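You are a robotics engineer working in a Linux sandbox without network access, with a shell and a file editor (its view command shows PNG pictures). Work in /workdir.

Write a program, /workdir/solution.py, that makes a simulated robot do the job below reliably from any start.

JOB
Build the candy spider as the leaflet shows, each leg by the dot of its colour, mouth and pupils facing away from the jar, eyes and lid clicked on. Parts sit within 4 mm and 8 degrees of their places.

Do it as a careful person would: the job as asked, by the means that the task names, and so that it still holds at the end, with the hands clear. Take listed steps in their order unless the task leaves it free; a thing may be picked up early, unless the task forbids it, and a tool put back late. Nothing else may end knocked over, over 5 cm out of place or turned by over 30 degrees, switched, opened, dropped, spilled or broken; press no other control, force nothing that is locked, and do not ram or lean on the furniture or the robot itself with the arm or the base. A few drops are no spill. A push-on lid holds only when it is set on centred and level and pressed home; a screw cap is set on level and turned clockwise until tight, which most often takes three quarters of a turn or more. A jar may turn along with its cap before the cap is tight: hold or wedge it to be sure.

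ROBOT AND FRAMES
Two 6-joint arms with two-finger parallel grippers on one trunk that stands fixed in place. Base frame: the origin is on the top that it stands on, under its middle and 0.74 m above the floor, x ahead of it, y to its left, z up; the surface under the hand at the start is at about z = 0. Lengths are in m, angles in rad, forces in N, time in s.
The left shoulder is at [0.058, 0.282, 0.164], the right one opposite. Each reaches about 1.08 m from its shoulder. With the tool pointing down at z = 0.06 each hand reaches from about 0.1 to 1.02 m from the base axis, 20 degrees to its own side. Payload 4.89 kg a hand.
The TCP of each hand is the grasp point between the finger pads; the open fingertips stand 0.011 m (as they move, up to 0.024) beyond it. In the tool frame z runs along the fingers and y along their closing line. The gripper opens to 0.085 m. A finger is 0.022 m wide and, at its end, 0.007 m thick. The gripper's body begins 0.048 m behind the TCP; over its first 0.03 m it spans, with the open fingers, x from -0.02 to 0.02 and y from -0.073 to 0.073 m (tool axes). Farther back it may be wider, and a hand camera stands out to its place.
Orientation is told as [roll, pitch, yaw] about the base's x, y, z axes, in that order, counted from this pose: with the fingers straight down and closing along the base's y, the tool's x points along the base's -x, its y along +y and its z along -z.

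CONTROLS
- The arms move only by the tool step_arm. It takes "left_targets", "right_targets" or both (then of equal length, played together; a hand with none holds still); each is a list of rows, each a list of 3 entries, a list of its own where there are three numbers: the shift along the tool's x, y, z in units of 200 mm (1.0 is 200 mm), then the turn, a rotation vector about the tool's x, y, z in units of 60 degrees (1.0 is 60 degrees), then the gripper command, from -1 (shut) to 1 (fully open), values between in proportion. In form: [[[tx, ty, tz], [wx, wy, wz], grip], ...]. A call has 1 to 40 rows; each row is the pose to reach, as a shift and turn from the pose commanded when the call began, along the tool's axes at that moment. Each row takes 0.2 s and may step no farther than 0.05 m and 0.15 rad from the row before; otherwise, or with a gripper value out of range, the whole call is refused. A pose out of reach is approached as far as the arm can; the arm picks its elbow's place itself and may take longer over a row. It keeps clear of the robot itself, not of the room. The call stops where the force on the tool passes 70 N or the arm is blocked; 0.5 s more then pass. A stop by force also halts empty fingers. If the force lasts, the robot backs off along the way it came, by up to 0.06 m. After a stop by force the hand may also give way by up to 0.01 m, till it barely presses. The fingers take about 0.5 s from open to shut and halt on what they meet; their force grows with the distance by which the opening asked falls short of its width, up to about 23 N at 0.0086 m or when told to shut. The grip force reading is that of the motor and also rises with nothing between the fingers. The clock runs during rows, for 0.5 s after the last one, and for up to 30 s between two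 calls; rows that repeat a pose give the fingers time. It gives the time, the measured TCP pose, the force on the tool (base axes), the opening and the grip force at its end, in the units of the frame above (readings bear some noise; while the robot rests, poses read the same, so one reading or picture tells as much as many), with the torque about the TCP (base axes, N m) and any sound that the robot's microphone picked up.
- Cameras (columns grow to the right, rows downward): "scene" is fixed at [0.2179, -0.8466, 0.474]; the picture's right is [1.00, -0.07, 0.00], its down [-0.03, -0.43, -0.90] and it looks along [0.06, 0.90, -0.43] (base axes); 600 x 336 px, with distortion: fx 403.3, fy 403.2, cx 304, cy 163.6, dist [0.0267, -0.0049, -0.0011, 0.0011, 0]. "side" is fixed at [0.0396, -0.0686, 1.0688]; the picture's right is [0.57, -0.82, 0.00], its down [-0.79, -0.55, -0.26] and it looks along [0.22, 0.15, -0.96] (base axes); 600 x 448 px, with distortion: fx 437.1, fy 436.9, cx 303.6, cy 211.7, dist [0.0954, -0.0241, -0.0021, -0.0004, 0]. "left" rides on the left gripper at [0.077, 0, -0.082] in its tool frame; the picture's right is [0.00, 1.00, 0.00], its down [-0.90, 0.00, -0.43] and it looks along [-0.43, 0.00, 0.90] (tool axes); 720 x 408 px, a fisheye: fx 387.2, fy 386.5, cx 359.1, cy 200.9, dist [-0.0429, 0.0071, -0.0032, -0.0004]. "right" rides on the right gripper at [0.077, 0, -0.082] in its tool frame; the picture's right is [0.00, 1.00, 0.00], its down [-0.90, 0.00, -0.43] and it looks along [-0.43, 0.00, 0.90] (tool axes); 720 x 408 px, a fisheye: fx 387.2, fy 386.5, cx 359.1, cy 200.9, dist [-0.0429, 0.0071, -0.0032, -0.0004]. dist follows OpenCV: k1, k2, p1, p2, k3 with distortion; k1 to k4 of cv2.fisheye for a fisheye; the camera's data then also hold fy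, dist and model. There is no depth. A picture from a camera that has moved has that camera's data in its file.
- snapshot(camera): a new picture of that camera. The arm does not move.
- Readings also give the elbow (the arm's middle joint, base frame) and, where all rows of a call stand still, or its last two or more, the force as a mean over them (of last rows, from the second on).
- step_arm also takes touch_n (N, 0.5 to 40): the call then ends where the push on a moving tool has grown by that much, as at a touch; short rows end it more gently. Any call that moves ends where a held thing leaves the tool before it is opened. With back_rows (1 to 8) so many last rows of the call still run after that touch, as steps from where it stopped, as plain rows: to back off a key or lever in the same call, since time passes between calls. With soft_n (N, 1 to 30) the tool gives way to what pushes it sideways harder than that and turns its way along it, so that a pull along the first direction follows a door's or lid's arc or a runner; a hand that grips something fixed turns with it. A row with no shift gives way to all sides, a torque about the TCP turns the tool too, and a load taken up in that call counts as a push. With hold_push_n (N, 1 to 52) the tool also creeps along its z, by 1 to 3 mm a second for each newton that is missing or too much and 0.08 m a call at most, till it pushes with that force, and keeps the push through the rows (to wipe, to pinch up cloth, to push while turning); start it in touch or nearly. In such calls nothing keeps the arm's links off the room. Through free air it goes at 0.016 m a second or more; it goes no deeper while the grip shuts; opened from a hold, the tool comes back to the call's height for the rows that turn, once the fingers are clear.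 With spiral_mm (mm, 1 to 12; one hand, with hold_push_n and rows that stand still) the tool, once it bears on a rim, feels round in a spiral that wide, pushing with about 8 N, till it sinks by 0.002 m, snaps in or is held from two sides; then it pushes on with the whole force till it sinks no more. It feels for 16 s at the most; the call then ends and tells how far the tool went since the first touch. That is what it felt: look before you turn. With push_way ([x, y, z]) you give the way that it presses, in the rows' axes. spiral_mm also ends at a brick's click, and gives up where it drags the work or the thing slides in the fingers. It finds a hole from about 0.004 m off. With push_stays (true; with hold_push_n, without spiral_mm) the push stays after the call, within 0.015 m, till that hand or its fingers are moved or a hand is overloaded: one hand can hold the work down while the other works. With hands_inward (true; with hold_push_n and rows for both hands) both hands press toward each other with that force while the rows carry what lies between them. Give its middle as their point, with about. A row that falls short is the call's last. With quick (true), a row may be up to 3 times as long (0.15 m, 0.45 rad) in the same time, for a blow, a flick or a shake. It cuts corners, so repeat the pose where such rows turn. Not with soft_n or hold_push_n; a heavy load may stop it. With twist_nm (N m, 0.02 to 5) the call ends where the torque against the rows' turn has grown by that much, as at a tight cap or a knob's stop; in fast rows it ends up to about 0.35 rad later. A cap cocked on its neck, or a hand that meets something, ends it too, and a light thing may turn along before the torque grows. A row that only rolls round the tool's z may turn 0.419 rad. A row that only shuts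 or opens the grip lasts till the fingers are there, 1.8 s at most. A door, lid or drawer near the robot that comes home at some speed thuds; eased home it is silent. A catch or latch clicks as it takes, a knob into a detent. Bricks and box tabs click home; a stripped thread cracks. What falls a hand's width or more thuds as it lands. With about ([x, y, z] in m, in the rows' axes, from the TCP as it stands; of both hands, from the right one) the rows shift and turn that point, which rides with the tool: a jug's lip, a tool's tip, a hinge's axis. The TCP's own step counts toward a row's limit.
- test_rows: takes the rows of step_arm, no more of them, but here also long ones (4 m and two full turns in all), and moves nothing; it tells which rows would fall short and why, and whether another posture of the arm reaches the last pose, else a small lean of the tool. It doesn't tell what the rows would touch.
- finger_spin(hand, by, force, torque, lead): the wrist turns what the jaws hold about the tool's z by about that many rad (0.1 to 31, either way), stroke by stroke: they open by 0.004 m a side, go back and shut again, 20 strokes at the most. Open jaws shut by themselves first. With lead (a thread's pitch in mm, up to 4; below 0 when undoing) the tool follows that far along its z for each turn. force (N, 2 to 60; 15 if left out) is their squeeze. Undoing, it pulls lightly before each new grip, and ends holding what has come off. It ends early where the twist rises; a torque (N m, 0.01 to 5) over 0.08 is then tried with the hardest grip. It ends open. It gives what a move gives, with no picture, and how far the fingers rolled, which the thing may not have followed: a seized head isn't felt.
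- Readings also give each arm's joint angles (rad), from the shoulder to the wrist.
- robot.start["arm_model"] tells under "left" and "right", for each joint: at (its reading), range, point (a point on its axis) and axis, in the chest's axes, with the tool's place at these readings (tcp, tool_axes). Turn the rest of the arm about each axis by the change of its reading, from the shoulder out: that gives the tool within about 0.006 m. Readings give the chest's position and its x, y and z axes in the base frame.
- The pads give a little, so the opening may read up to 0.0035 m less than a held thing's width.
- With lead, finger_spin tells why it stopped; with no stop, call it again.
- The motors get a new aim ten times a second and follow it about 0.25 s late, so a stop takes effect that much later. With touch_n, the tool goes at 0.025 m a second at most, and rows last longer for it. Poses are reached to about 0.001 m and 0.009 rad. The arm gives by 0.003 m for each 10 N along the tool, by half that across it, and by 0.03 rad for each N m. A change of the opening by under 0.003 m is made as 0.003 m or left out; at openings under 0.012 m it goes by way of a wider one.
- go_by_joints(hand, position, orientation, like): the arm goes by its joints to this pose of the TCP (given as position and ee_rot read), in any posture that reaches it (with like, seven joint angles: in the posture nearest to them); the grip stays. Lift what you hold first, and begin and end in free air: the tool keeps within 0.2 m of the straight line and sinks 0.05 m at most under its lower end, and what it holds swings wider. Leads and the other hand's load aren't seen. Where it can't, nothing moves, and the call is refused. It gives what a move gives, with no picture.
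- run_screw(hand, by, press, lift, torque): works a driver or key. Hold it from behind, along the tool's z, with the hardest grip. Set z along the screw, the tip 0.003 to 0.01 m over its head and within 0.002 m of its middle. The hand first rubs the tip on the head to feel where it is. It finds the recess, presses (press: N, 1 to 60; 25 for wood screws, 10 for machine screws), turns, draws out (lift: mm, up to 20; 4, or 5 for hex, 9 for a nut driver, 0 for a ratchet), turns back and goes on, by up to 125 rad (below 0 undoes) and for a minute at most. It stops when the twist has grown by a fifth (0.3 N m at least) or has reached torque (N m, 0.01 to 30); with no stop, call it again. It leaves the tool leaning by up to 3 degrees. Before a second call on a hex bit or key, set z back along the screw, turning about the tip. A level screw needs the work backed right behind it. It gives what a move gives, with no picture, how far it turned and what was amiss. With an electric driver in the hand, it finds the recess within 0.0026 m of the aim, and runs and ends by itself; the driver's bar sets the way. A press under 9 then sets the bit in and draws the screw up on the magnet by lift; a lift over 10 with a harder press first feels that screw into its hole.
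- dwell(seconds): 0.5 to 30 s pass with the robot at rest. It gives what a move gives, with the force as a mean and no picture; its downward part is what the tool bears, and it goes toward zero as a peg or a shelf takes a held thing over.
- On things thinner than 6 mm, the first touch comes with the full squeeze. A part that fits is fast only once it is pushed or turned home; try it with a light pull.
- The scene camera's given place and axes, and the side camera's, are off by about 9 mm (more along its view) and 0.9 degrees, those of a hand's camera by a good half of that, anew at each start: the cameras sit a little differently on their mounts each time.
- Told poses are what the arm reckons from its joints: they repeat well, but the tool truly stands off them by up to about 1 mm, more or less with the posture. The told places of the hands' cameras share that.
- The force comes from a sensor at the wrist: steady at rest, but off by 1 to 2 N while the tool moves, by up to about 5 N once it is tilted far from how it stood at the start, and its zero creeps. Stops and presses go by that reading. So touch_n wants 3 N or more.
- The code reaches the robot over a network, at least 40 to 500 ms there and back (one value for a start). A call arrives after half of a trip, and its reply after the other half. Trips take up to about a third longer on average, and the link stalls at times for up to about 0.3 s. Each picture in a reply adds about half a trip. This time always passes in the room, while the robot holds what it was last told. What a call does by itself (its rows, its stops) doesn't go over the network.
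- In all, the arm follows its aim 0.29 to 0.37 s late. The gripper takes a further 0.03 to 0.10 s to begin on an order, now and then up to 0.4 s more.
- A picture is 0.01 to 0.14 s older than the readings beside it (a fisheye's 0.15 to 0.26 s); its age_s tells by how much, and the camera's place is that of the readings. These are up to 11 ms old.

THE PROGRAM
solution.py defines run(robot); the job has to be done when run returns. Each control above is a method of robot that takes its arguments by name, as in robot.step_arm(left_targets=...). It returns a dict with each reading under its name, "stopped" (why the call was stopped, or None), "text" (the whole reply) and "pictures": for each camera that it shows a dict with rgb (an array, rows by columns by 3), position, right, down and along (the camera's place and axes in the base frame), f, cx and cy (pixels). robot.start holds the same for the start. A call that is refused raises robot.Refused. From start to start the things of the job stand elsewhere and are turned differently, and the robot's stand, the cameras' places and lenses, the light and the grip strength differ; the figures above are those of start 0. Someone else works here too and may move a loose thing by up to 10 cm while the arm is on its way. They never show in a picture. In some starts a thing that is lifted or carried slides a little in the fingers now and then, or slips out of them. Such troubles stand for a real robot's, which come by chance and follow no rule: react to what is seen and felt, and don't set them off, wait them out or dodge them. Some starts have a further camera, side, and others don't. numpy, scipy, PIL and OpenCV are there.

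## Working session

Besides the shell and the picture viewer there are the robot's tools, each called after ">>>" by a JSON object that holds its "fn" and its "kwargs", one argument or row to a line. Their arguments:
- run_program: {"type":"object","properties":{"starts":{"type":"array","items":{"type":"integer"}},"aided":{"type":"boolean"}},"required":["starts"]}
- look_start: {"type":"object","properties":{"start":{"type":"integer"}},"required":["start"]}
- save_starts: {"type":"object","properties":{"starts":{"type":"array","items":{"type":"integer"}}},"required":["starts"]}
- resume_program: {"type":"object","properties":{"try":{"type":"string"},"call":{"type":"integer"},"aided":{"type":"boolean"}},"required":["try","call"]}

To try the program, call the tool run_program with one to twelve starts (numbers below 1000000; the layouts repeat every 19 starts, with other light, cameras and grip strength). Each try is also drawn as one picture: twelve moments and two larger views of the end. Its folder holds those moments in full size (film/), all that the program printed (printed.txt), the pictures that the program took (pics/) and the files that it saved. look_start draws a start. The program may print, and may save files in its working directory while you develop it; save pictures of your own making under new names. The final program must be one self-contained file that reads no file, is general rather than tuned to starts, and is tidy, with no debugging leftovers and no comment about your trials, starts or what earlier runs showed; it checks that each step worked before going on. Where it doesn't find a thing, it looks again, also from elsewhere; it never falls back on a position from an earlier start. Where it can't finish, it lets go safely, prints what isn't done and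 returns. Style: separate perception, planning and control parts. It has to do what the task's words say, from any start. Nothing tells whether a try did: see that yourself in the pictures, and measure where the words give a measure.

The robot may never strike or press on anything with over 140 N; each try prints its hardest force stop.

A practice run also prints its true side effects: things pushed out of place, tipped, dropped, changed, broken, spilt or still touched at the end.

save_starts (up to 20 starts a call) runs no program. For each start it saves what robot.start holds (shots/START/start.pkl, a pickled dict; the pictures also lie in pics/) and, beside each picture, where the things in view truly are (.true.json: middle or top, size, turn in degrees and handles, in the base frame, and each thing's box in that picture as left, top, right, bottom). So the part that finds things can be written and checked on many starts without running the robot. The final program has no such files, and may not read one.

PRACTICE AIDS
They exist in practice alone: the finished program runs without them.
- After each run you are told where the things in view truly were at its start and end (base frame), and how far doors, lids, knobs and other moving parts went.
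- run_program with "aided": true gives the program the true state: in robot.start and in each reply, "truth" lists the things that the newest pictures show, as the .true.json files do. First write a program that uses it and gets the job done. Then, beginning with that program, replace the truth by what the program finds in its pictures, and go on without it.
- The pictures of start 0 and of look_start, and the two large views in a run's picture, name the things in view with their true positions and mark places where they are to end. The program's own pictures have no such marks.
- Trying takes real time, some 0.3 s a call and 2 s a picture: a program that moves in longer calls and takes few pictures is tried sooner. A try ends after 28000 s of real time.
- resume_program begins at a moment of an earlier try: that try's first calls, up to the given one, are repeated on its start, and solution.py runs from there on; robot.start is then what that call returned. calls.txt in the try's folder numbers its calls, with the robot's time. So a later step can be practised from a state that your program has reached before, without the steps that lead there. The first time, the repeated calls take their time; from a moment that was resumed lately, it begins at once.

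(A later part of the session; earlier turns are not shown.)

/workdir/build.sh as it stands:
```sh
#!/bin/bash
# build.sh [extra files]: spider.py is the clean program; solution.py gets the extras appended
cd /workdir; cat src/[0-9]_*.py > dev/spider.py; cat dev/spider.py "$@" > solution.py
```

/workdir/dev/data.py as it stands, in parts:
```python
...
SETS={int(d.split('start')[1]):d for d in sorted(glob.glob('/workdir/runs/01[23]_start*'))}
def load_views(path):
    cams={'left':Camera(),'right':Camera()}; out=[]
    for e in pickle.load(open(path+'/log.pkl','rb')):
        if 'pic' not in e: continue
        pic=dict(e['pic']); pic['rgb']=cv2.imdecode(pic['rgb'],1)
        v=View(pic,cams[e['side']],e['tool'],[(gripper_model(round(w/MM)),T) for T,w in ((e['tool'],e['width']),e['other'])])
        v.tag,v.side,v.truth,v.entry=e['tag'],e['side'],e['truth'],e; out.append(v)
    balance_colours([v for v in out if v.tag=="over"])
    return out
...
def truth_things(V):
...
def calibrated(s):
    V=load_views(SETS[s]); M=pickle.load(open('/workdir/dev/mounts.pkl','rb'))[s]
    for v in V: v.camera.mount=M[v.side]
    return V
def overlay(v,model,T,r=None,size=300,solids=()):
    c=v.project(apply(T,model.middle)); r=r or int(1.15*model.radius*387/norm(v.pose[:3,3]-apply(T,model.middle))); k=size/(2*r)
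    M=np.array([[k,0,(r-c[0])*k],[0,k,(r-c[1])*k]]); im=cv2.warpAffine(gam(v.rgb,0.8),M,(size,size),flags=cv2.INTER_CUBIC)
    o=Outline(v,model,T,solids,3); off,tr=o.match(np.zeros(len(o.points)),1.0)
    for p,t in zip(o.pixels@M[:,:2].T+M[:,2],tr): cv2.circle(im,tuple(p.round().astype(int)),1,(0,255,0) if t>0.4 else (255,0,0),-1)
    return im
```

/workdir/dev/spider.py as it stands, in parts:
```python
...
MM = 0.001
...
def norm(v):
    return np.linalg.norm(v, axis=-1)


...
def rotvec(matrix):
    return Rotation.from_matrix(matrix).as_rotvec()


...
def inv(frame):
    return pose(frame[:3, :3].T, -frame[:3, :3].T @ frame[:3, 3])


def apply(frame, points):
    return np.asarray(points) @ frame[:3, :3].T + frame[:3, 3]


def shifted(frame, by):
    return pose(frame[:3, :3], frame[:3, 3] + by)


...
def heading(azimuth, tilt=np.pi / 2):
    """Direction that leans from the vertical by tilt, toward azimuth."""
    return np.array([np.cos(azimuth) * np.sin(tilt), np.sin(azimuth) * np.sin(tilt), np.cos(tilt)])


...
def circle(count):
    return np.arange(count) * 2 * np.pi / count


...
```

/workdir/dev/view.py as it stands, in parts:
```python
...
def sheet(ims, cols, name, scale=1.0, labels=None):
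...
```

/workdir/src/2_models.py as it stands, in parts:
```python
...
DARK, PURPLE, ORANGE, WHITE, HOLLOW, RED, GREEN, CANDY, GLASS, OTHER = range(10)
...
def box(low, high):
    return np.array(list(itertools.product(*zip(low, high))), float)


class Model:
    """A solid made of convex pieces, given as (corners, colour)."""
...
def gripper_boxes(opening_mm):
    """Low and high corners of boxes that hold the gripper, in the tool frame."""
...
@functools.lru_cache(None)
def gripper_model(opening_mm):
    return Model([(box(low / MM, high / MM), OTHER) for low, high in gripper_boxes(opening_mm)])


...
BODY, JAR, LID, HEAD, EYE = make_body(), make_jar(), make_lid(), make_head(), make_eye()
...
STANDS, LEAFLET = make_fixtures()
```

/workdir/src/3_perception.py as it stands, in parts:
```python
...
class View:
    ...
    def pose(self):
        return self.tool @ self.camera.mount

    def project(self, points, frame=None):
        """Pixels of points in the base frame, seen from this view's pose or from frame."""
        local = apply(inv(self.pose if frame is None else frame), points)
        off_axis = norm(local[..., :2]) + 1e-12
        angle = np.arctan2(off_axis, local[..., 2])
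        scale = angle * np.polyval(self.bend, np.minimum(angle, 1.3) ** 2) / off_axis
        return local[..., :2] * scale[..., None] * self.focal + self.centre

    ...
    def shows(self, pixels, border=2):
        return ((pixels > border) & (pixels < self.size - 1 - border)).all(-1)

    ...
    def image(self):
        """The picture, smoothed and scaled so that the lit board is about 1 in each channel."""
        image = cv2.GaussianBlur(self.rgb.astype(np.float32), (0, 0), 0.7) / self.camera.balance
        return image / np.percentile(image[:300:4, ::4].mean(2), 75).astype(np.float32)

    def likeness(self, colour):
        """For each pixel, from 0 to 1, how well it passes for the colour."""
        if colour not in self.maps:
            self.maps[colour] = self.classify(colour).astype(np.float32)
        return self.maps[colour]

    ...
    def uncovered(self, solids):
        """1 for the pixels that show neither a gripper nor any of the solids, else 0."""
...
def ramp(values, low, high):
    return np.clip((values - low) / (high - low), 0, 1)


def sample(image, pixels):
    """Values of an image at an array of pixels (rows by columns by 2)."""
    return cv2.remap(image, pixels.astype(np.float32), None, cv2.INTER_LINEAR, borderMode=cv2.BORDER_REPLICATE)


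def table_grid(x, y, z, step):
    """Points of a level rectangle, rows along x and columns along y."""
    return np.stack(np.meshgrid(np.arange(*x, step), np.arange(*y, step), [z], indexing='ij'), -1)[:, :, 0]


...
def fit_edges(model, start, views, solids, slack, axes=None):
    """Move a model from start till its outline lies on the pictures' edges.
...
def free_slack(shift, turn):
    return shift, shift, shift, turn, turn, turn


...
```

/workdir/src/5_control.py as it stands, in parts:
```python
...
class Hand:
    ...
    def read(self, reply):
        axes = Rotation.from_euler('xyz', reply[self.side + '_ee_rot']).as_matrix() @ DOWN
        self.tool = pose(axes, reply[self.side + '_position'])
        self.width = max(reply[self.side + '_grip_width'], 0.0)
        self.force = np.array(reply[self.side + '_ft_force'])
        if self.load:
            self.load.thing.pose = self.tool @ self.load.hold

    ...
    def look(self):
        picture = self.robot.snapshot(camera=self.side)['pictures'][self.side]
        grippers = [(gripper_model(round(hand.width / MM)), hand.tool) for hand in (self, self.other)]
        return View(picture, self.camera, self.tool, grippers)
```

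View /workdir/v/ov.png

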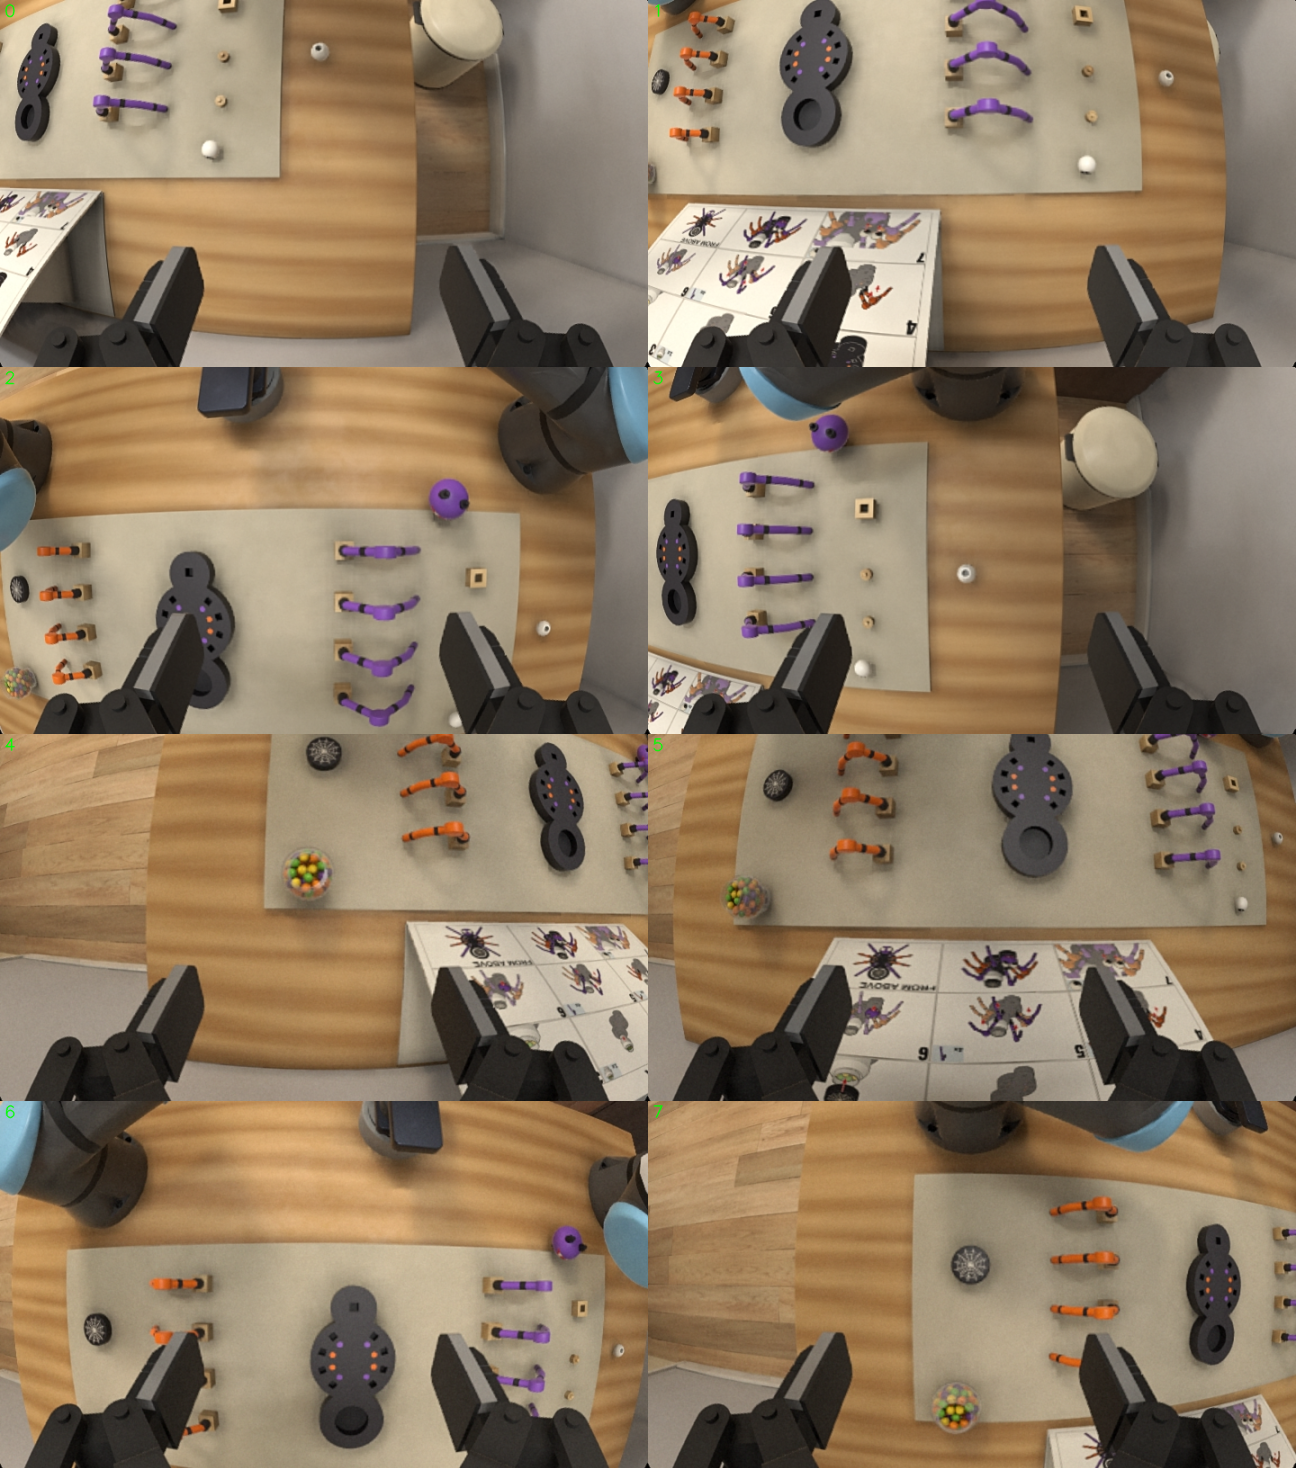

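```bash
cd /workdir && cat > /tmp/a.py <<'E'
from data import *
ims=[];lab=[]
for s in SETS:
    V=calibrated(s)
    o=[v for v in V if v.tag=='over']
    ims+= [o[3].rgb[:,:],]; lab+=[s]
sheet(ims,3,'ov',0.65,lab)
E
./py /tmp/a.py
```

```text
(no output)
```

View /workdir/v/ov.png

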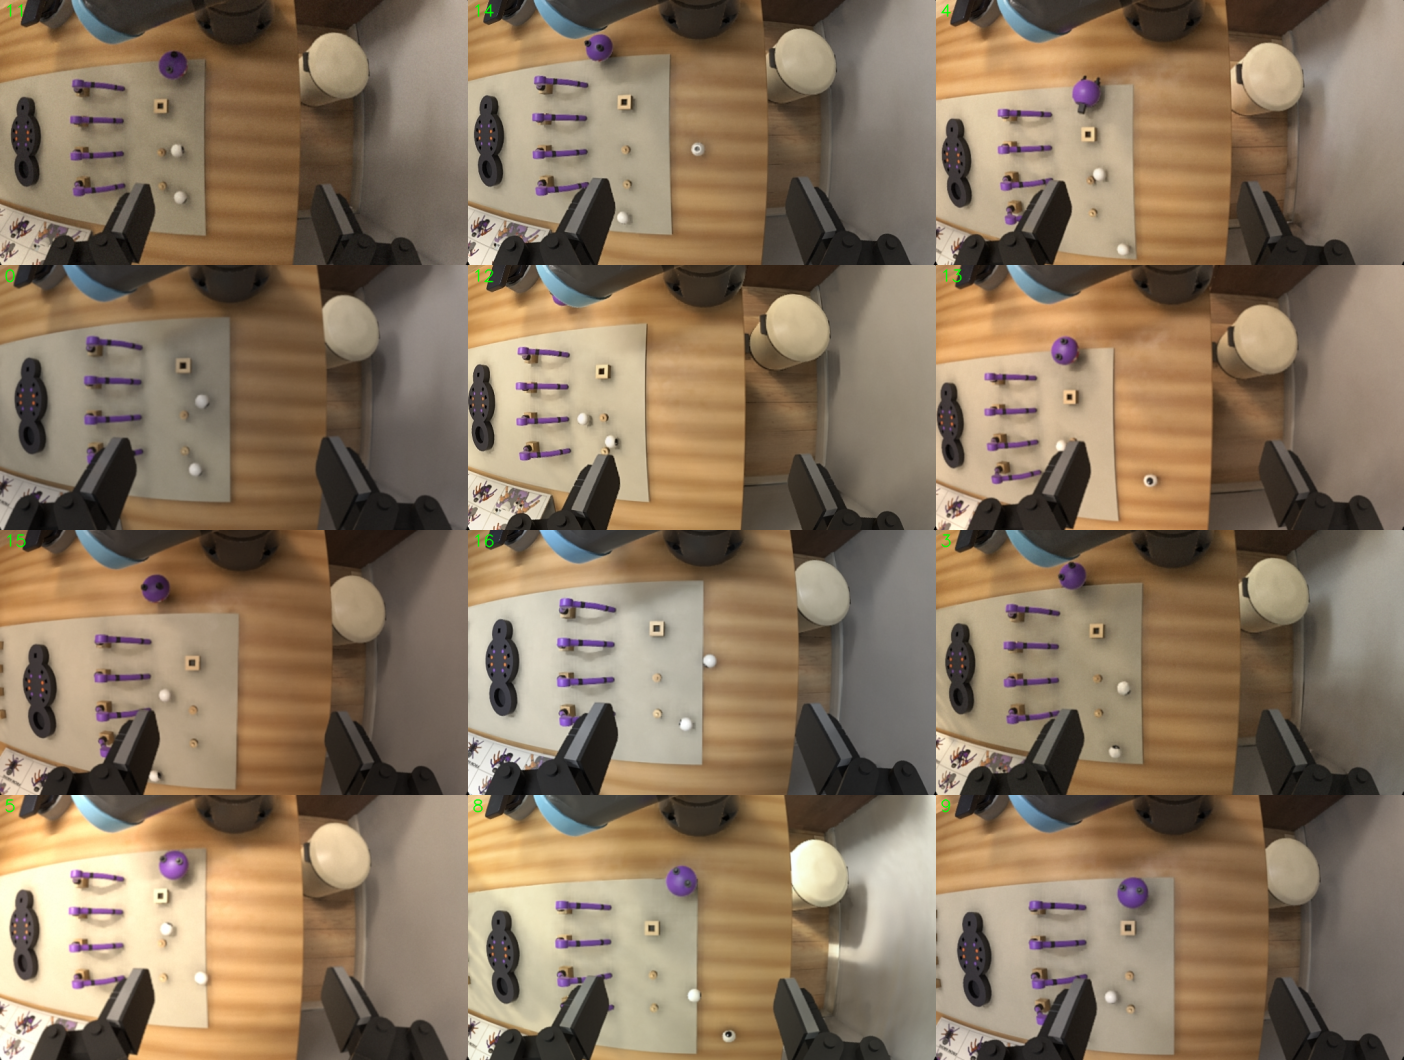

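```bash
cd /workdir && cat > /tmp/det.py <<'E'
from data import *; import time
from scipy.ndimage import maximum_filter
CUES={'body':(DARK,0.028,0.04),'jar':(GREEN,0.04,0.02),'lid':(DARK,0.012,0.018),'head':(PURPLE,0.03,0.018),'eye':(WHITE,0.015,0.007),
'orange leg':(ORANGE,0.035,0.018),'purple leg':(PURPLE,0.04,0.018)}
def cue(view,colour):
    if colour==WHITE:
        return 2*np.log(view.image[...,2]+0.06)
    if colour==GREEN: return 3*view.likeness(GREEN)
    return view.likeness(colour)
def sightings(kind,views,solids,count):
    colour,height,radius=CUES[kind.name]; step=0.0025
    grid=table_grid((0.0,0.7),(-0.64,0.62),height,step)
    total=np.zeros(grid.shape[:2]); weight=np.zeros(grid.shape[:2])
    for view in views:
        px=view.project(grid); seen=sample(view.uncovered(solids),px)*view.shows(px)
        seen=seen.astype(np.float32)
        c=sample(cue(view,colour),px)*seen
        def mean(s): 
            share=cv2.GaussianBlur(seen,(0,0),s/step)
            return cv2.GaussianBlur(c,(0,0),s/step)/(share+1e-3),share
        (inner,share),(outer,_)=mean(0.6*radius),mean(1.6*radius)
        if colour==WHITE:
            im=sample(cue(view,colour),px)
            n=int(0.03/step)|1
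            outer=cv2.morphologyEx(cv2.GaussianBlur(im,(0,0),1),cv2.MORPH_OPEN,cv2.getStructuringElement(cv2.MORPH_ELLIPSE,(n,n)))
            outer=cv2.GaussianBlur(outer,(0,0),1)
        w=share**4*(0.35/norm(grid-view.pose[:3,3]))**4
        total+=w*(inner-outer); weight+=w
    score=total/(weight+0.15)
    peaks=(score==maximum_filter(score,int(2*radius/step)))&(score>0)
    order=np.argsort(-score[peaks])[:count]
    return grid[peaks][order],score[peaks][order],score
if __name__=='__main__':
  for s in SETS:
    V=calibrated(s); T=truth_things(V); o=[v for v in V if v.tag=='over']
    body=[t for t in T if t.kind is BODY][0]; board=shifted(body.pose,-Z*body.pose[2,3])
    fixed=[(m,board) for m in STANDS+[LEAFLET]]
    line=f'{s}: '; t0=time.time()
    for k in (BODY,JAR,LID,HEAD,EYE):
        solids=[] if k is BODY else fixed+[(t.kind.model,t.pose) for t in T if t.kind is BODY or 'leg' in t.kind.name]
        P,S,_=sightings(k,o,solids,12)
        hit=[i for i,p in enumerate(P) if any(norm((p-t.middle)[:2])<(0.05 if k is BODY else 0.025) for t in T if t.kind is k)]
        miss=[i for i in range(len(P)) if i not in hit]
        line+=f'{k.name} {[(i,round(float(S[i]),2)) for i in hit]} x{S[miss[0]] if miss else 0:.2f} | '
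    print(line,round(time.time()-t0,1))
E
cp /tmp/det.py dev/det.py; ./py dev/det.py
```

```text
11: body [(2, 0.4)] x0.47 | jar [(0, 0.3)] x0.00 | lid [(0, 0.27)] x0.24 | head [(0, 0.48)] x0.00 | eye [] x1.05 |  2.1
14: body [(2, 0.4)] x0.47 | jar [(0, 0.36)] x0.00 | lid [(2, 0.24)] x0.25 | head [(0, 0.46)] x0.02 | eye [(0, 1.17), (8, 0.78)] x0.89 |  2.0
4: body [(2, 0.39)] x0.47 | jar [(0, 0.36)] x0.00 | lid [(2, 0.23)] x0.29 | head [(0, 0.53)] x0.03 | eye [(1, 0.7), (3, 0.66)] x0.76 |  2.0
0: body [(2, 0.39)] x0.47 | jar [(0, 0.35)] x0.00 | lid [(0, 0.27)] x0.26 | head [(0, 0.37)] x0.01 | eye [(11, 0.86)] x1.21 |  2.0
12: body [(2, 0.4)] x0.46 | jar [(0, 0.37)] x0.00 | lid [(2, 0.22)] x0.26 | head [(0, 0.39)] x0.01 | eye [] x0.87 |  1.9
13: body [(2, 0.39)] x0.46 | jar [(0, 0.36)] x0.00 | lid [(1, 0.24)] x0.29 | head [(0, 0.5)] x0.01 | eye [(0, 0.86), (3, 0.71), (5, 0.63)] x0.76 |  2.0
15: body [(2, 0.4)] x0.47 | jar [(0, 0.36)] x0.00 | lid [(0, 0.3)] x0.29 | head [(0, 0.48)] x0.02 | eye [(1, 0.87), (2, 0.67)] x0.99 |  2.0
16: body [(2, 0.37)] x0.41 | jar [(0, 0.33)] x0.00 | lid [(4, 0.21)] x0.25 | head [(0, 0.4)] x0.03 | eye [(0, 1.3), (4, 0.77)] x1.28 |  1.9
3: body [] x0.48 | jar [(0, 0.4)] x0.00 | lid [(3, 0.23)] x0.25 | head [(0, 0.5)] x0.02 | eye [] x1.05 |  1.9
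5: body [(3, 0.32)] x0.45 | jar [(0, 0.35)] x0.04 | lid [(0, 0.26)] x0.26 | head [(0, 0.46)] x0.02 | eye [(5, 0.69)] x0.86 |  1.8
8: body [(2, 0.41)] x0.46 | jar [(0, 0.39)] x0.00 | lid [(4, 0.18)] x0.27 | head [(0, 0.48)] x0.03 | eye [(0, 1.26), (1, 0.78)] x0.68 |  1.8
9: body [(2, 0.41)] x0.46 | jar [(0, 0.35)] x0.00 | lid [(3, 0.21)] x0.28 | head [(0, 0.47)] x0.02 | eye [(0, 0.71), (2, 0.59)] x0.65 |  1.8
```

```bash
cd /workdir && cat > /tmp/a.py <<'E'
from det import *
ims=[];lab=[]
for s in (11,3,5):
    V=calibrated(s); T=truth_things(V); o=[v for v in V if v.tag=='over']
    body=[t for t in T if t.kind is BODY][0]; board=shifted(body.pose,-Z*body.pose[2,3])
    fixed=[(m,board) for m in STANDS+[LEAFLET]]
    for k in (BODY,LID,EYE):
        solids=[] if k is BODY else fixed+[(t.kind.model,t.pose) for t in T if t.kind is BODY or 'leg' in t.kind.name]
        P,S,sc=sightings(k,o,solids,12)
        ims.append((np.clip(sc/sc.max(),0,1)*255).astype(np.uint8)); lab.append(f'{s} {k.name}')
sheet(ims,3,'ov',1,lab)
E
./py /tmp/a.py
```

```text
(no output)
```

View /workdir/v/ov.png

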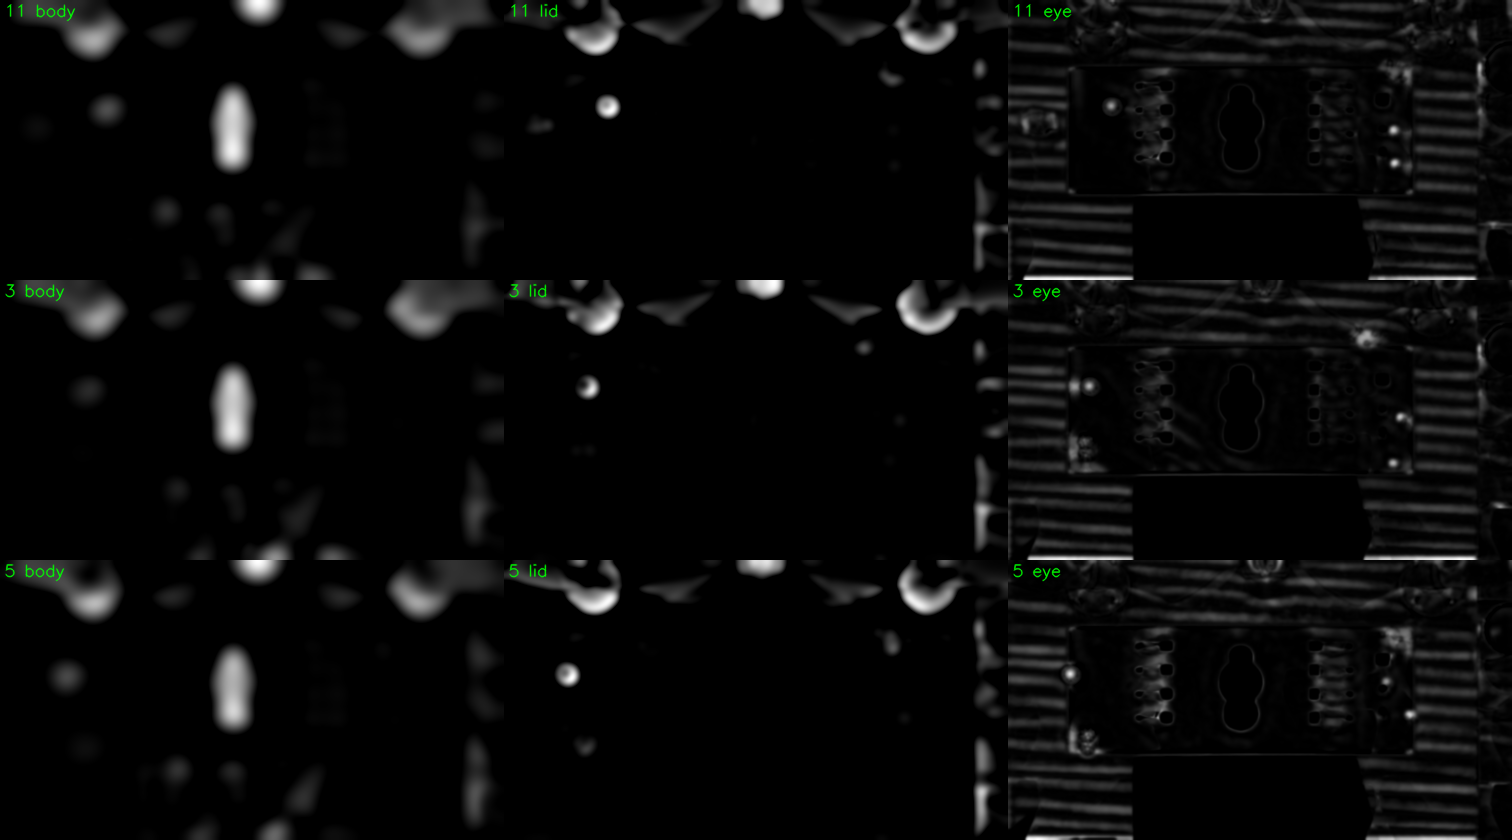

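```bash
cd /workdir && cat > dev/det.py <<'E'
from data import *; import time
from scipy.ndimage import maximum_filter
CUES={'body':(DARK,0.028,0.06),'jar':(GREEN,0.04,0.027),'lid':(DARK,0.012,0.023),'head':(PURPLE,0.03,0.024),'eye':(WHITE,0.015,0.011),
'orange leg':(ORANGE,0.012,0.011),'purple leg':(PURPLE,0.012,0.011)}
def cue(view,colour):
    if colour==WHITE:
        return 2*view.image[...,2]*ramp(view.image[...,1]/(view.image[...,0]+0.01),0.75,0.9)*ramp(view.image[...,1]/(view.image[...,2]+0.01),0.6,0.75)
    if colour==GREEN: return np.minimum(6*cv2.GaussianBlur(view.likeness(GREEN),(0,0),5),1)
    return view.likeness(colour)
def sightings(kind,views,solids,count):
    colour,height,radius=CUES[kind.name]; step=radius/4
    grid=table_grid((0.0,0.7),(-0.64,0.62),height,step)
    total=np.zeros(grid.shape[:2]); weight=np.zeros(grid.shape[:2])
    for view in views:
        px=view.project(grid); free=view.uncovered(solids); image=cv2.GaussianBlur(cue(view,colour),(0,0),1.5)
        d=norm(grid-view.pose[:3,3]); size=(radius*view.focal[0]/d)[...,None]
        inner,outer=(np.sort([sample(image,px+size*sc*heading(a)[:2]) for a in circle(10)],axis=0) for sc in (0.55,1.5))
        w=sample(cv2.blur(free,(15,15)),px)**4*view.shows(px)*(0.35/d)**4
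        total+=w*(inner[3:7].mean(0)-outer[-3]); weight+=w
    score=cv2.GaussianBlur(total/(weight+0.15),(0,0),1)
    peaks=(score==maximum_filter(score,7))&(score>0)
    order=np.argsort(-score[peaks])[:count]
    return grid[peaks][order],score[peaks][order],score
if __name__=='__main__':
  for s in SETS:
    V=calibrated(s); T=truth_things(V); o=[v for v in V if v.tag=='over']
    body=[t for t in T if t.kind is BODY][0]; board=shifted(body.pose,-Z*body.pose[2,3])
    fixed=[(m,board) for m in STANDS+[LEAFLET]]
    line=f'{s}: '; t0=time.time()
    for k in (BODY,JAR,LID,HEAD,EYE):
        solids=[] if k is BODY else fixed+[(t.kind.model,t.pose) for t in T if t.kind is BODY or 'leg' in t.kind.name]
        P,S,_=sightings(k,o,solids,12)
        hit=[i for i,p in enumerate(P) if any(norm((p-t.middle)[:2])<(0.05 if k is BODY else 0.025) for t in T if t.kind is k)]
        miss=[i for i in range(len(P)) if i not in hit]
        line+=f'{k.name} {[(i,round(float(S[i]),2)) for i in hit]} x{S[miss[0]] if miss else 0:.2f} {P[miss[0]][:2].round(2) if miss and S[miss[0]]>0.1 else ""}| '
    print(line,round(time.time()-t0,1))
E
./py dev/det.py
```

```text
11: body [(0, 0.8)] x0.63 [0.   0.01]| jar [(0, 0.37)] x0.00 | lid [(0, 0.43)] x0.08 | head [(0, 0.8)] x0.03 | eye [(0, 0.68), (1, 0.61)] x0.24 [ 0.31 -0.6 ]|  1.8
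14: body [(0, 0.79)] x0.64 [0.   0.01]| jar [(0, 0.64)] x0.00 | lid [(0, 0.36)] x0.05 | head [(0, 0.8)] x0.03 | eye [(0, 1.25), (1, 0.6)] x0.16 [ 0.28 -0.42]|  1.5
4: body [(0, 0.67)] x0.63 [0.   0.01]| jar [(0, 0.65)] x0.01 | lid [(0, 0.35)] x0.13 [0.25 0.3 ]| head [(0, 0.83)] x0.02 | eye [(0, 0.59), (1, 0.46)] x0.21 [0.2  0.54]|  1.6
0: body [(1, 0.58)] x0.65 [0.   0.01]| jar [(0, 0.59)] x0.00 | lid [(0, 0.43)] x0.05 | head [(0, 0.57)] x0.02 | eye [(0, 0.69), (1, 0.64)] x0.45 [ 0.56 -0.61]|  1.6
12: body [(0, 0.76)] x0.61 [0.   0.01]| jar [(0, 0.66)] x0.00 | lid [(0, 0.22)] x0.08 | head [(0, 0.65)] x0.03 | eye [(0, 0.52), (1, 0.45)] x0.21 [ 0.27 -0.48]|  1.5
13: body [(0, 0.71)] x0.62 [0.   0.01]| jar [(0, 0.66)] x0.00 | lid [(0, 0.27)] x0.11 [ 0.11 -0.4 ]| head [(0, 0.81)] x0.03 | eye [(0, 0.85), (1, 0.63)] x0.24 [ 0.52 -0.52]|  1.4
15: body [(2, 0.56)] x0.63 [0.   0.01]| jar [(0, 0.6)] x0.00 | lid [(0, 0.36)] x0.09 | head [(0, 0.79)] x0.02 | eye [(0, 0.62), (1, 0.55)] x0.35 [ 0.3  -0.45]|  1.5
16: body [(1, 0.54)] x0.57 [0.   0.01]| jar [(0, 0.43)] x0.00 | lid [(0, 0.36)] x0.12 [ 0.47 -0.25]| head [(0, 0.68)] x0.03 | eye [(0, 0.78), (1, 0.6)] x0.19 [0.22 0.22]|  1.5
3: body [(0, 0.79)] x0.67 [0.   0.01]| jar [(0, 0.64)] x0.00 | lid [(0, 0.21)] x0.10 | head [(0, 0.81)] x0.03 | eye [(0, 0.66), (1, 0.57)] x0.21 [ 0.26 -0.44]|  1.5
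5: body [(1, 0.62)] x0.62 [0.   0.01]| jar [(0, 0.61)] x0.05 | lid [(0, 0.35)] x0.09 | head [(0, 0.78)] x0.03 | eye [(0, 0.48), (1, 0.35)] x0.24 [ 0.28 -0.49]|  1.3
8: body [(1, 0.6), (2, 0.56)] x0.60 [0.   0.01]| jar [(0, 0.65)] x0.00 | lid [(0, 0.19)] x0.16 [ 0.1  -0.39]| head [(0, 0.8)] x0.02 | eye [(0, 1.12), (1, 0.65)] x0.25 [ 0.17 -0.47]|  1.1
9: body [(1, 0.62), (2, 0.57)] x0.63 [0.   0.01]| jar [(0, 0.61)] x0.00 | lid [(0, 0.35)] x0.09 | head [(0, 0.8)] x0.01 | eye [(0, 0.63), (1, 0.49)] x0.31 [ 0.12 -0.62]|  1.2
```

```bash
cd /workdir && cat > /tmp/a.py <<'E'
from data import *; import time
ims=[];lab=[]
for s in SETS:
    V=calibrated(s); T=truth_things(V)
    body=[t for t in T if t.kind is BODY][0]; board=shifted(body.pose,-Z*body.pose[2,3])
    fixed=[(m,board) for m in STANDS]
    line=f'{s}: '
    for tag in sorted({v.tag for v in V if isinstance(v.tag,tuple)}):
        vs=[v for v in V if v.tag==tag]; th=min(T,key=lambda t:norm(t.middle-tag[1]))
        if th.t['tilt']: continue
        solids=fixed+[(t.kind.model,t.pose) for t in T if t is not th]
        f=fit_edges(th.kind.model,th.pose,vs,solids,free_slack(3*MM,0.1))
        d=(apply(f.pose,th.kind.model.middle)-th.middle)*1000; r=np.degrees(rotvec(f.pose[:3,:3]@th.pose[:3,:3].T))
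        print(s,tag[0],d.round(1),r.round(1),round(f.support,2))
        if s in (3,):
            for v in vs[:3]: ims.append(overlay(v,th.kind.model,f.pose,size=330,solids=solids)); lab.append(tag[0])
sheet(ims,6,'ov',0.8,lab)
E
./py /tmp/a.py | sort -k2,3 -s
```

```text
4 eye [ 0.2 -0.2 -0.6] [-0.5 -1.   2.2] 0.64
4 eye [ 0.4 -0.2 -0.6] [-0.7  0.9  1.3] 0.54
0 eye [ 0.2 -0.1 -0.4] [-0.9 -1.1  1.4] 0.65
0 eye [ 0.2  0.3 -0.4] [ 0.6  0.7 -0.3] 0.63
13 eye [ 0.2 -0.5 -1.1] [ 1.2  1.2 -1.9] 0.61
16 eye [ 0.1 -0.5 -0.7] [ 2.9  1.5 -2.4] 0.61
5 eye [ 0.  -0.3 -0.8] [ 2.4  0.7 -0.8] 0.57
9 eye [ 0.2  0.3 -0.8] [ 0.7 -0.6 -0.4] 0.64
9 eye [ 0.4  0.7 -0.4] [-0.4 -4.3  2.1] 0.66
16 eye [-0.  -0.7 -0.6] [-0.3  1.   0.9] 0.6
14 eye [-0.1  0.  -0.6] [ 0.5  0.1 -0.4] 0.64
12 eye [-0.1 -0.  -0.8] [ 1.3 -2.5  0.1] 0.64
15 eye [-0.1  0.2 -0.4] [ 1.9  1.5 -0.1] 0.61
15 eye [-0.2  0.6 -0.3] [ 4.8 -4.8 -5.1] 0.62
3 eye [-0.2 -0.1 -0.4] [ 3.7 -1.   0.3] 0.59
5 eye [-0.2  0.2 -1.2] [ 2.2  2.9 -0.1] 0.57
8 eye [-0.2  0.2 -0.5] [-0.2  0.  -2.4] 0.53
12 eye [-0.3  0.3 -0.4] [-1.5  1.   3. ] 0.69
3 eye [-0.5 -0.1 -0.6] [-2.8  0.9  1.3] 0.58
11 eye [0. 0. 0.] [0. 0. 0.] 0.0
11 eye [0. 0. 0.] [0. 0. 0.] 0.0
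14 head [ 0.6  0.  -0.8] [-0.5 -0.   0.3] 0.6
0 head [ 0.1 -0.6 -0.8] [-0.3  0.4  0.1] 0.57
13 head [ 0.1 -0.3 -1.5] [-0.   0.3  0.2] 0.55
15 head [ 0.7  0.6 -0.6] [ 0.4 -0.1 -0.7] 0.52
3 head [ 0.1  0.4 -0.4] [-1.   0.3  0.5] 0.59
12 head [-0.4  0.5 -0.6] [ 0.1 -0.1 -0.1] 0.57
8 head [-0.4 -0.2 -0.3] [-0.9  0.3 -0.2] 0.61
9 head [-0.4  0.1 -0.4] [-0.3  0.3  0.1] 0.57
5 head [-0.5  0.  -0.9] [ 0.4 -0.3 -0.7] 0.49
16 head [-0.8  0.3 -0.9] [-0.4  0.5 -0.2] 0.57
11 head [0. 0. 0.] [0. 0. 0.] 0.0
14 jar [ 0.   0.1 -0.7] [-0.7  0.  -1. ] 0.46
4 jar [ 0.6 -0.2  0. ] [ 0.2  0.  -4.2] 0.45
12 jar [ 0.3  0.3 -2.1] [ 0.   0.  -0.3] 0.43
13 jar [ 0.1  0.1 -1.9] [-0.3  0.5 -1.7] 0.48
15 jar [-0.   0.3 -2.1] [ 0.5 -0.2  0.5] 0.43
3 jar [-0.   0.3 -0.3] [ 0.4  0.3 -0.3] 0.44
5 jar [-0.1  0.1 -1.3] [ 0.5  0.5 -1.4] 0.45
0 jar [-0.2  0.4 -0.6] [0.6 0.3 0.1] 0.51
16 jar [0. 0. 0.] [0. 0. 0.] 0.0
8 jar [0. 0. 0.] [0. 0. 0.] 0.0
9 jar [0. 0. 0.] [0. 0. 0.] 0.0
12 lid [ 0.7  0.4 -1.4] [-0.6  2.8  1.5] 0.56
13 lid [ 0.4  0.2 -1.4] [-0.7  1.2  0.9] 0.67
5 lid [ 0.4  0.1 -1.2] [-0.   1.5 -0.9] 0.64
4 lid [-0.1 -0.  -1. ] [ 0.2 -1.9 -2.7] 0.57
3 lid [-0.1 -0.2 -1.2] [ 2.2 -0.5 -1.4] 0.57
11 lid [-0.3  0.2 -1.3] [-0.6 -2.3 -1.8] 0.59
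14 lid [-0.4  0.2 -1. ] [ 0.1 -1.6  1.2] 0.6
0 lid [-0.8  0.  -1.2] [-0.2 -2.2 -1.1] 0.57
16 lid [0. 0. 0.] [0. 0. 0.] 0.0
8 lid [0. 0. 0.] [0. 0. 0.] 0.0
9 lid [0. 0. 0.] [0. 0. 0.] 0.0
11 orange leg [0.1 1.  1.3] [-0.2  0.6  0.1] 0.5
14 orange leg [-0.2  0.7  1.2] [-0.   0.3 -0.1] 0.52
4 orange leg [0.2 1.2 1.4] [-0.1 -0.  -0.1] 0.53
0 orange leg [-0.   1.2  1.7] [-0.7 -0.1 -0.5] 0.53
12 orange leg [-0.1  1.2  1.3] [-0.7 -0.2  0.4] 0.45
13 orange leg [-0.   1.3  1.4] [-0.4 -0.   0.1] 0.5
15 orange leg [-0.2  1.2  1.5] [-0. -0. -0.] 0.49
16 orange leg [0. 0. 0.] [0. 0. 0.] 0.0
3 orange leg [-0.2  1.   0.9] [ 0.   0.3 -0.3] 0.51
5 orange leg [-0.2  1.3  1.4] [0.1 0.4 0.1] 0.53
8 orange leg [0. 0. 0.] [0. 0. 0.] 0.0
9 orange leg [0. 0. 0.] [0. 0. 0.] 0.0
11 purple leg [0. 0. 0.] [0. 0. 0.] 0.0
14 purple leg [-0.1 -1.3  0.5] [ 0.2 -0.2 -0.3] 0.66
4 purple leg [ 0.1 -1.6  0.4] [ 0.3  0.7 -0.3] 0.59
0 purple leg [ 0.1 -1.4  0.3] [ 0.1  0.2 -0.5] 0.59
12 purple leg [-0.  -1.6  0.5] [ 0.6 -0.  -0.1] 0.62
13 purple leg [ 0.  -2.1 -0.7] [ 0.4 -0.2 -0.1] 0.59
15 purple leg [ 0.  -1.2  0.6] [-0.1 -0.  -0.2] 0.62
16 purple leg [-0.4 -1.6  0.3] [ 0.2  0.4 -0.5] 0.61
3 purple leg [-0.5 -1.8  0.4] [ 0.4  0.1 -0.4] 0.59
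5 purple leg [-0.1 -1.4  0.6] [ 0.2  0.3 -0.3] 0.57
8 purple leg [-0.1 -1.8  0.8] [ 0.2  0.3 -0.3] 0.62
9 purple leg [ 0.3 -1.1  0.7] [ 0.5 -0.2  0.4] 0.57
```

View /workdir/v/ov.png

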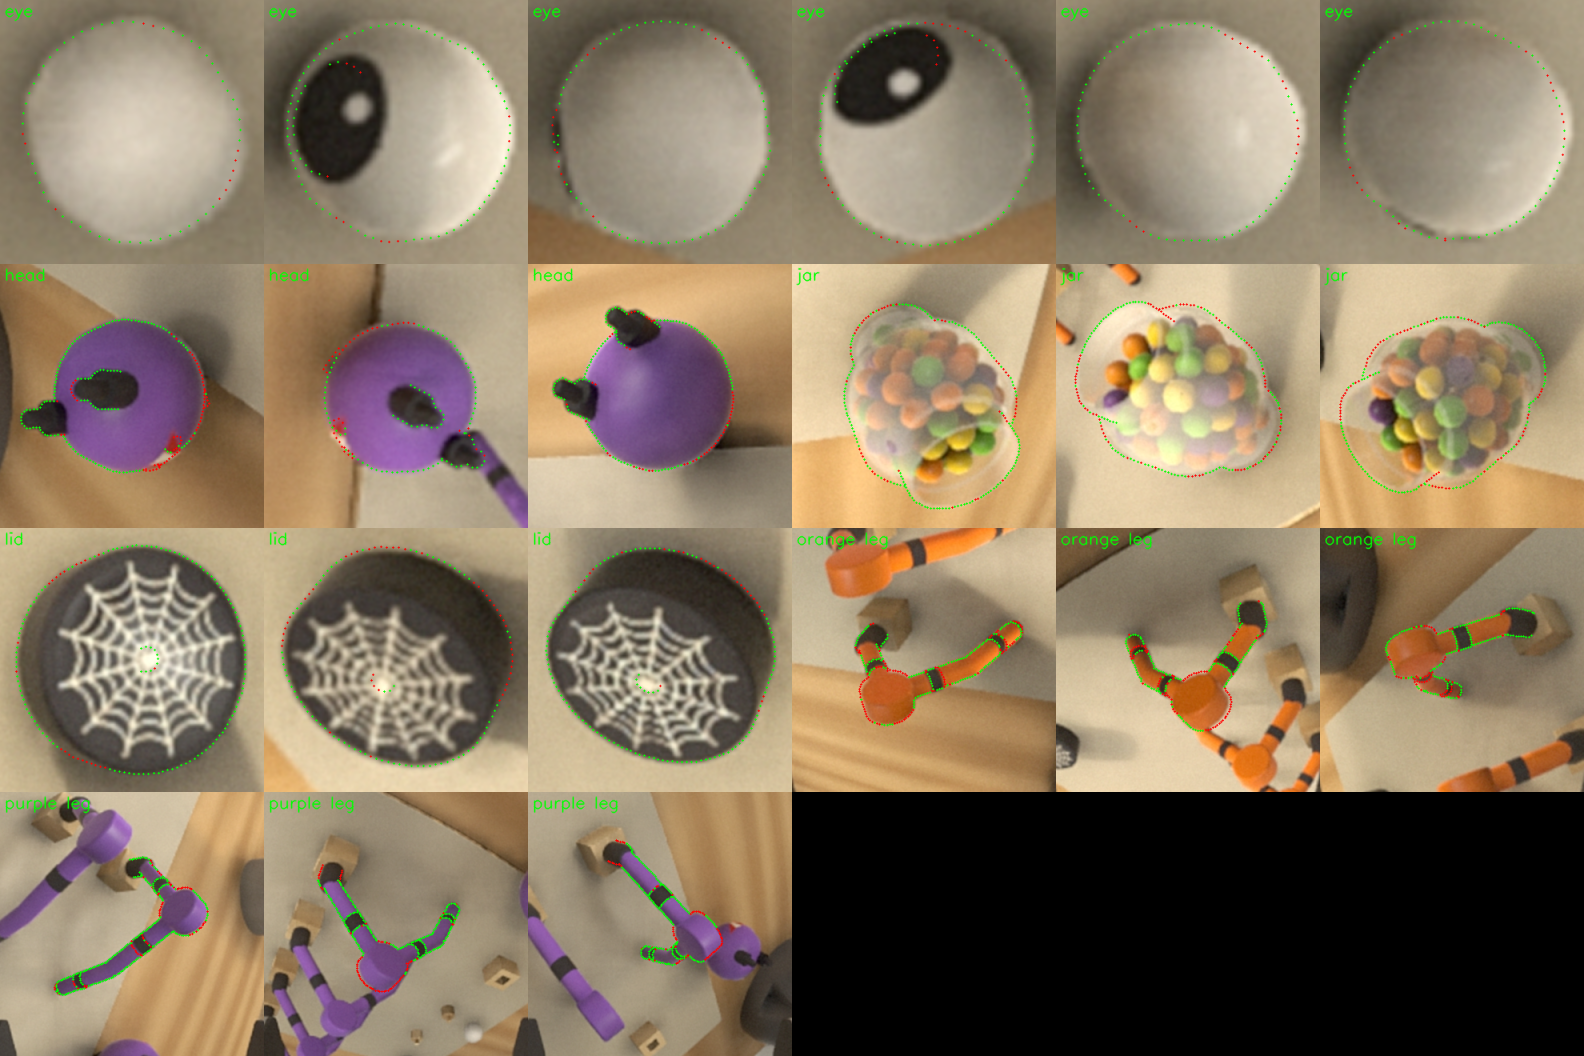

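```bash
cd /workdir && python - <<'E'
import re
p='src/2_models.py'; s=open(p).read()
s=s.replace('''def gripper_model(opening_mm):
    return Model([(box(low / MM, high / MM), OTHER) for low, high in gripper_boxes(opening_mm)])''','''def gripper_model(opening_mm, fingers_only=False):
    return Model([(box(low / MM, high / MM), OTHER) for low, high in gripper_boxes(opening_mm)[4 * fingers_only:]])''')
open(p,'w').write(s)
p='src/5_control.py'; s=open(p).read()
s=s.replace("gripper_model(round(hand.width / MM)), hand.tool)","gripper_model(round(hand.width / MM), hand is self), hand.tool)")
open(p,'w').write(s)
p='dev/data.py'; s=open(p).read()
s=s.replace("[(gripper_model(round(w/MM)),T) for T,w in","[(gripper_model(round(w/MM),T is e['tool']),T) for T,w in")
open(p,'w').write(s)
E
./build.sh; cat > /tmp/a.py <<'E'
from data import *; import time
ims=[];lab=[]
for s in (16,8):
    V=calibrated(s); T=truth_things(V)
    body=[t for t in T if t.kind is BODY][0]; board=shifted(body.pose,-Z*body.pose[2,3])
    fixed=[(m,board) for m in STANDS]
    for tag in sorted({v.tag for v in V if isinstance(v.tag,tuple) and 'leg' in v.tag[0]}):
        vs=[v for v in V if v.tag==tag]; th=min(T,key=lambda t:norm(t.middle-tag[1]))
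        solids=fixed+[(t.kind.model,t.pose) for t in T if t is not th]
        f=fit_edges(th.kind.model,th.pose,vs,solids,free_slack(3*MM,0.1))
        print(s,tag[0],f.support,(inv(board)@f.pose)[:3,3],[ (inv(f.pose)@v.pose)[:3,3].round(2) for v in vs])
        v=max(vs,key=lambda v:abs((inv(f.pose)@v.pose)[1,3]))
        ims.append(overlay(v,th.kind.model,f.pose,size=750,solids=solids)); lab.append(tag[0])
sheet(ims,2,'ov',1,lab)
E
./py /tmp/a.py
```

```text
16 orange leg 0.5355493534041469 [-0.0897 -0.1846  0.027 ] [array([0.17, 0.  , 0.16]), array([-0.1 ,  0.  ,  0.16]), array([0.03, 0.14, 0.16])]
16 purple leg 0.6115025155375632 [-0.0903  0.1839  0.0261] [array([ 0.11, -0.11,  0.16]), array([-0.02,  0.11,  0.16]), array([-0.07, -0.07,  0.16])]
8 orange leg 0.4471564354920588 [-0.0891 -0.1849  0.0267] [array([0.1 , 0.11, 0.16]), array([-0.03, -0.11,  0.16]), array([-0.08,  0.07,  0.16])]
8 purple leg 0.6235702246214572 [-0.0897  0.1837  0.0266] [array([ 0.11, -0.11,  0.17]), array([-0.02,  0.12,  0.17]), array([-0.07, -0.06,  0.17])]
```

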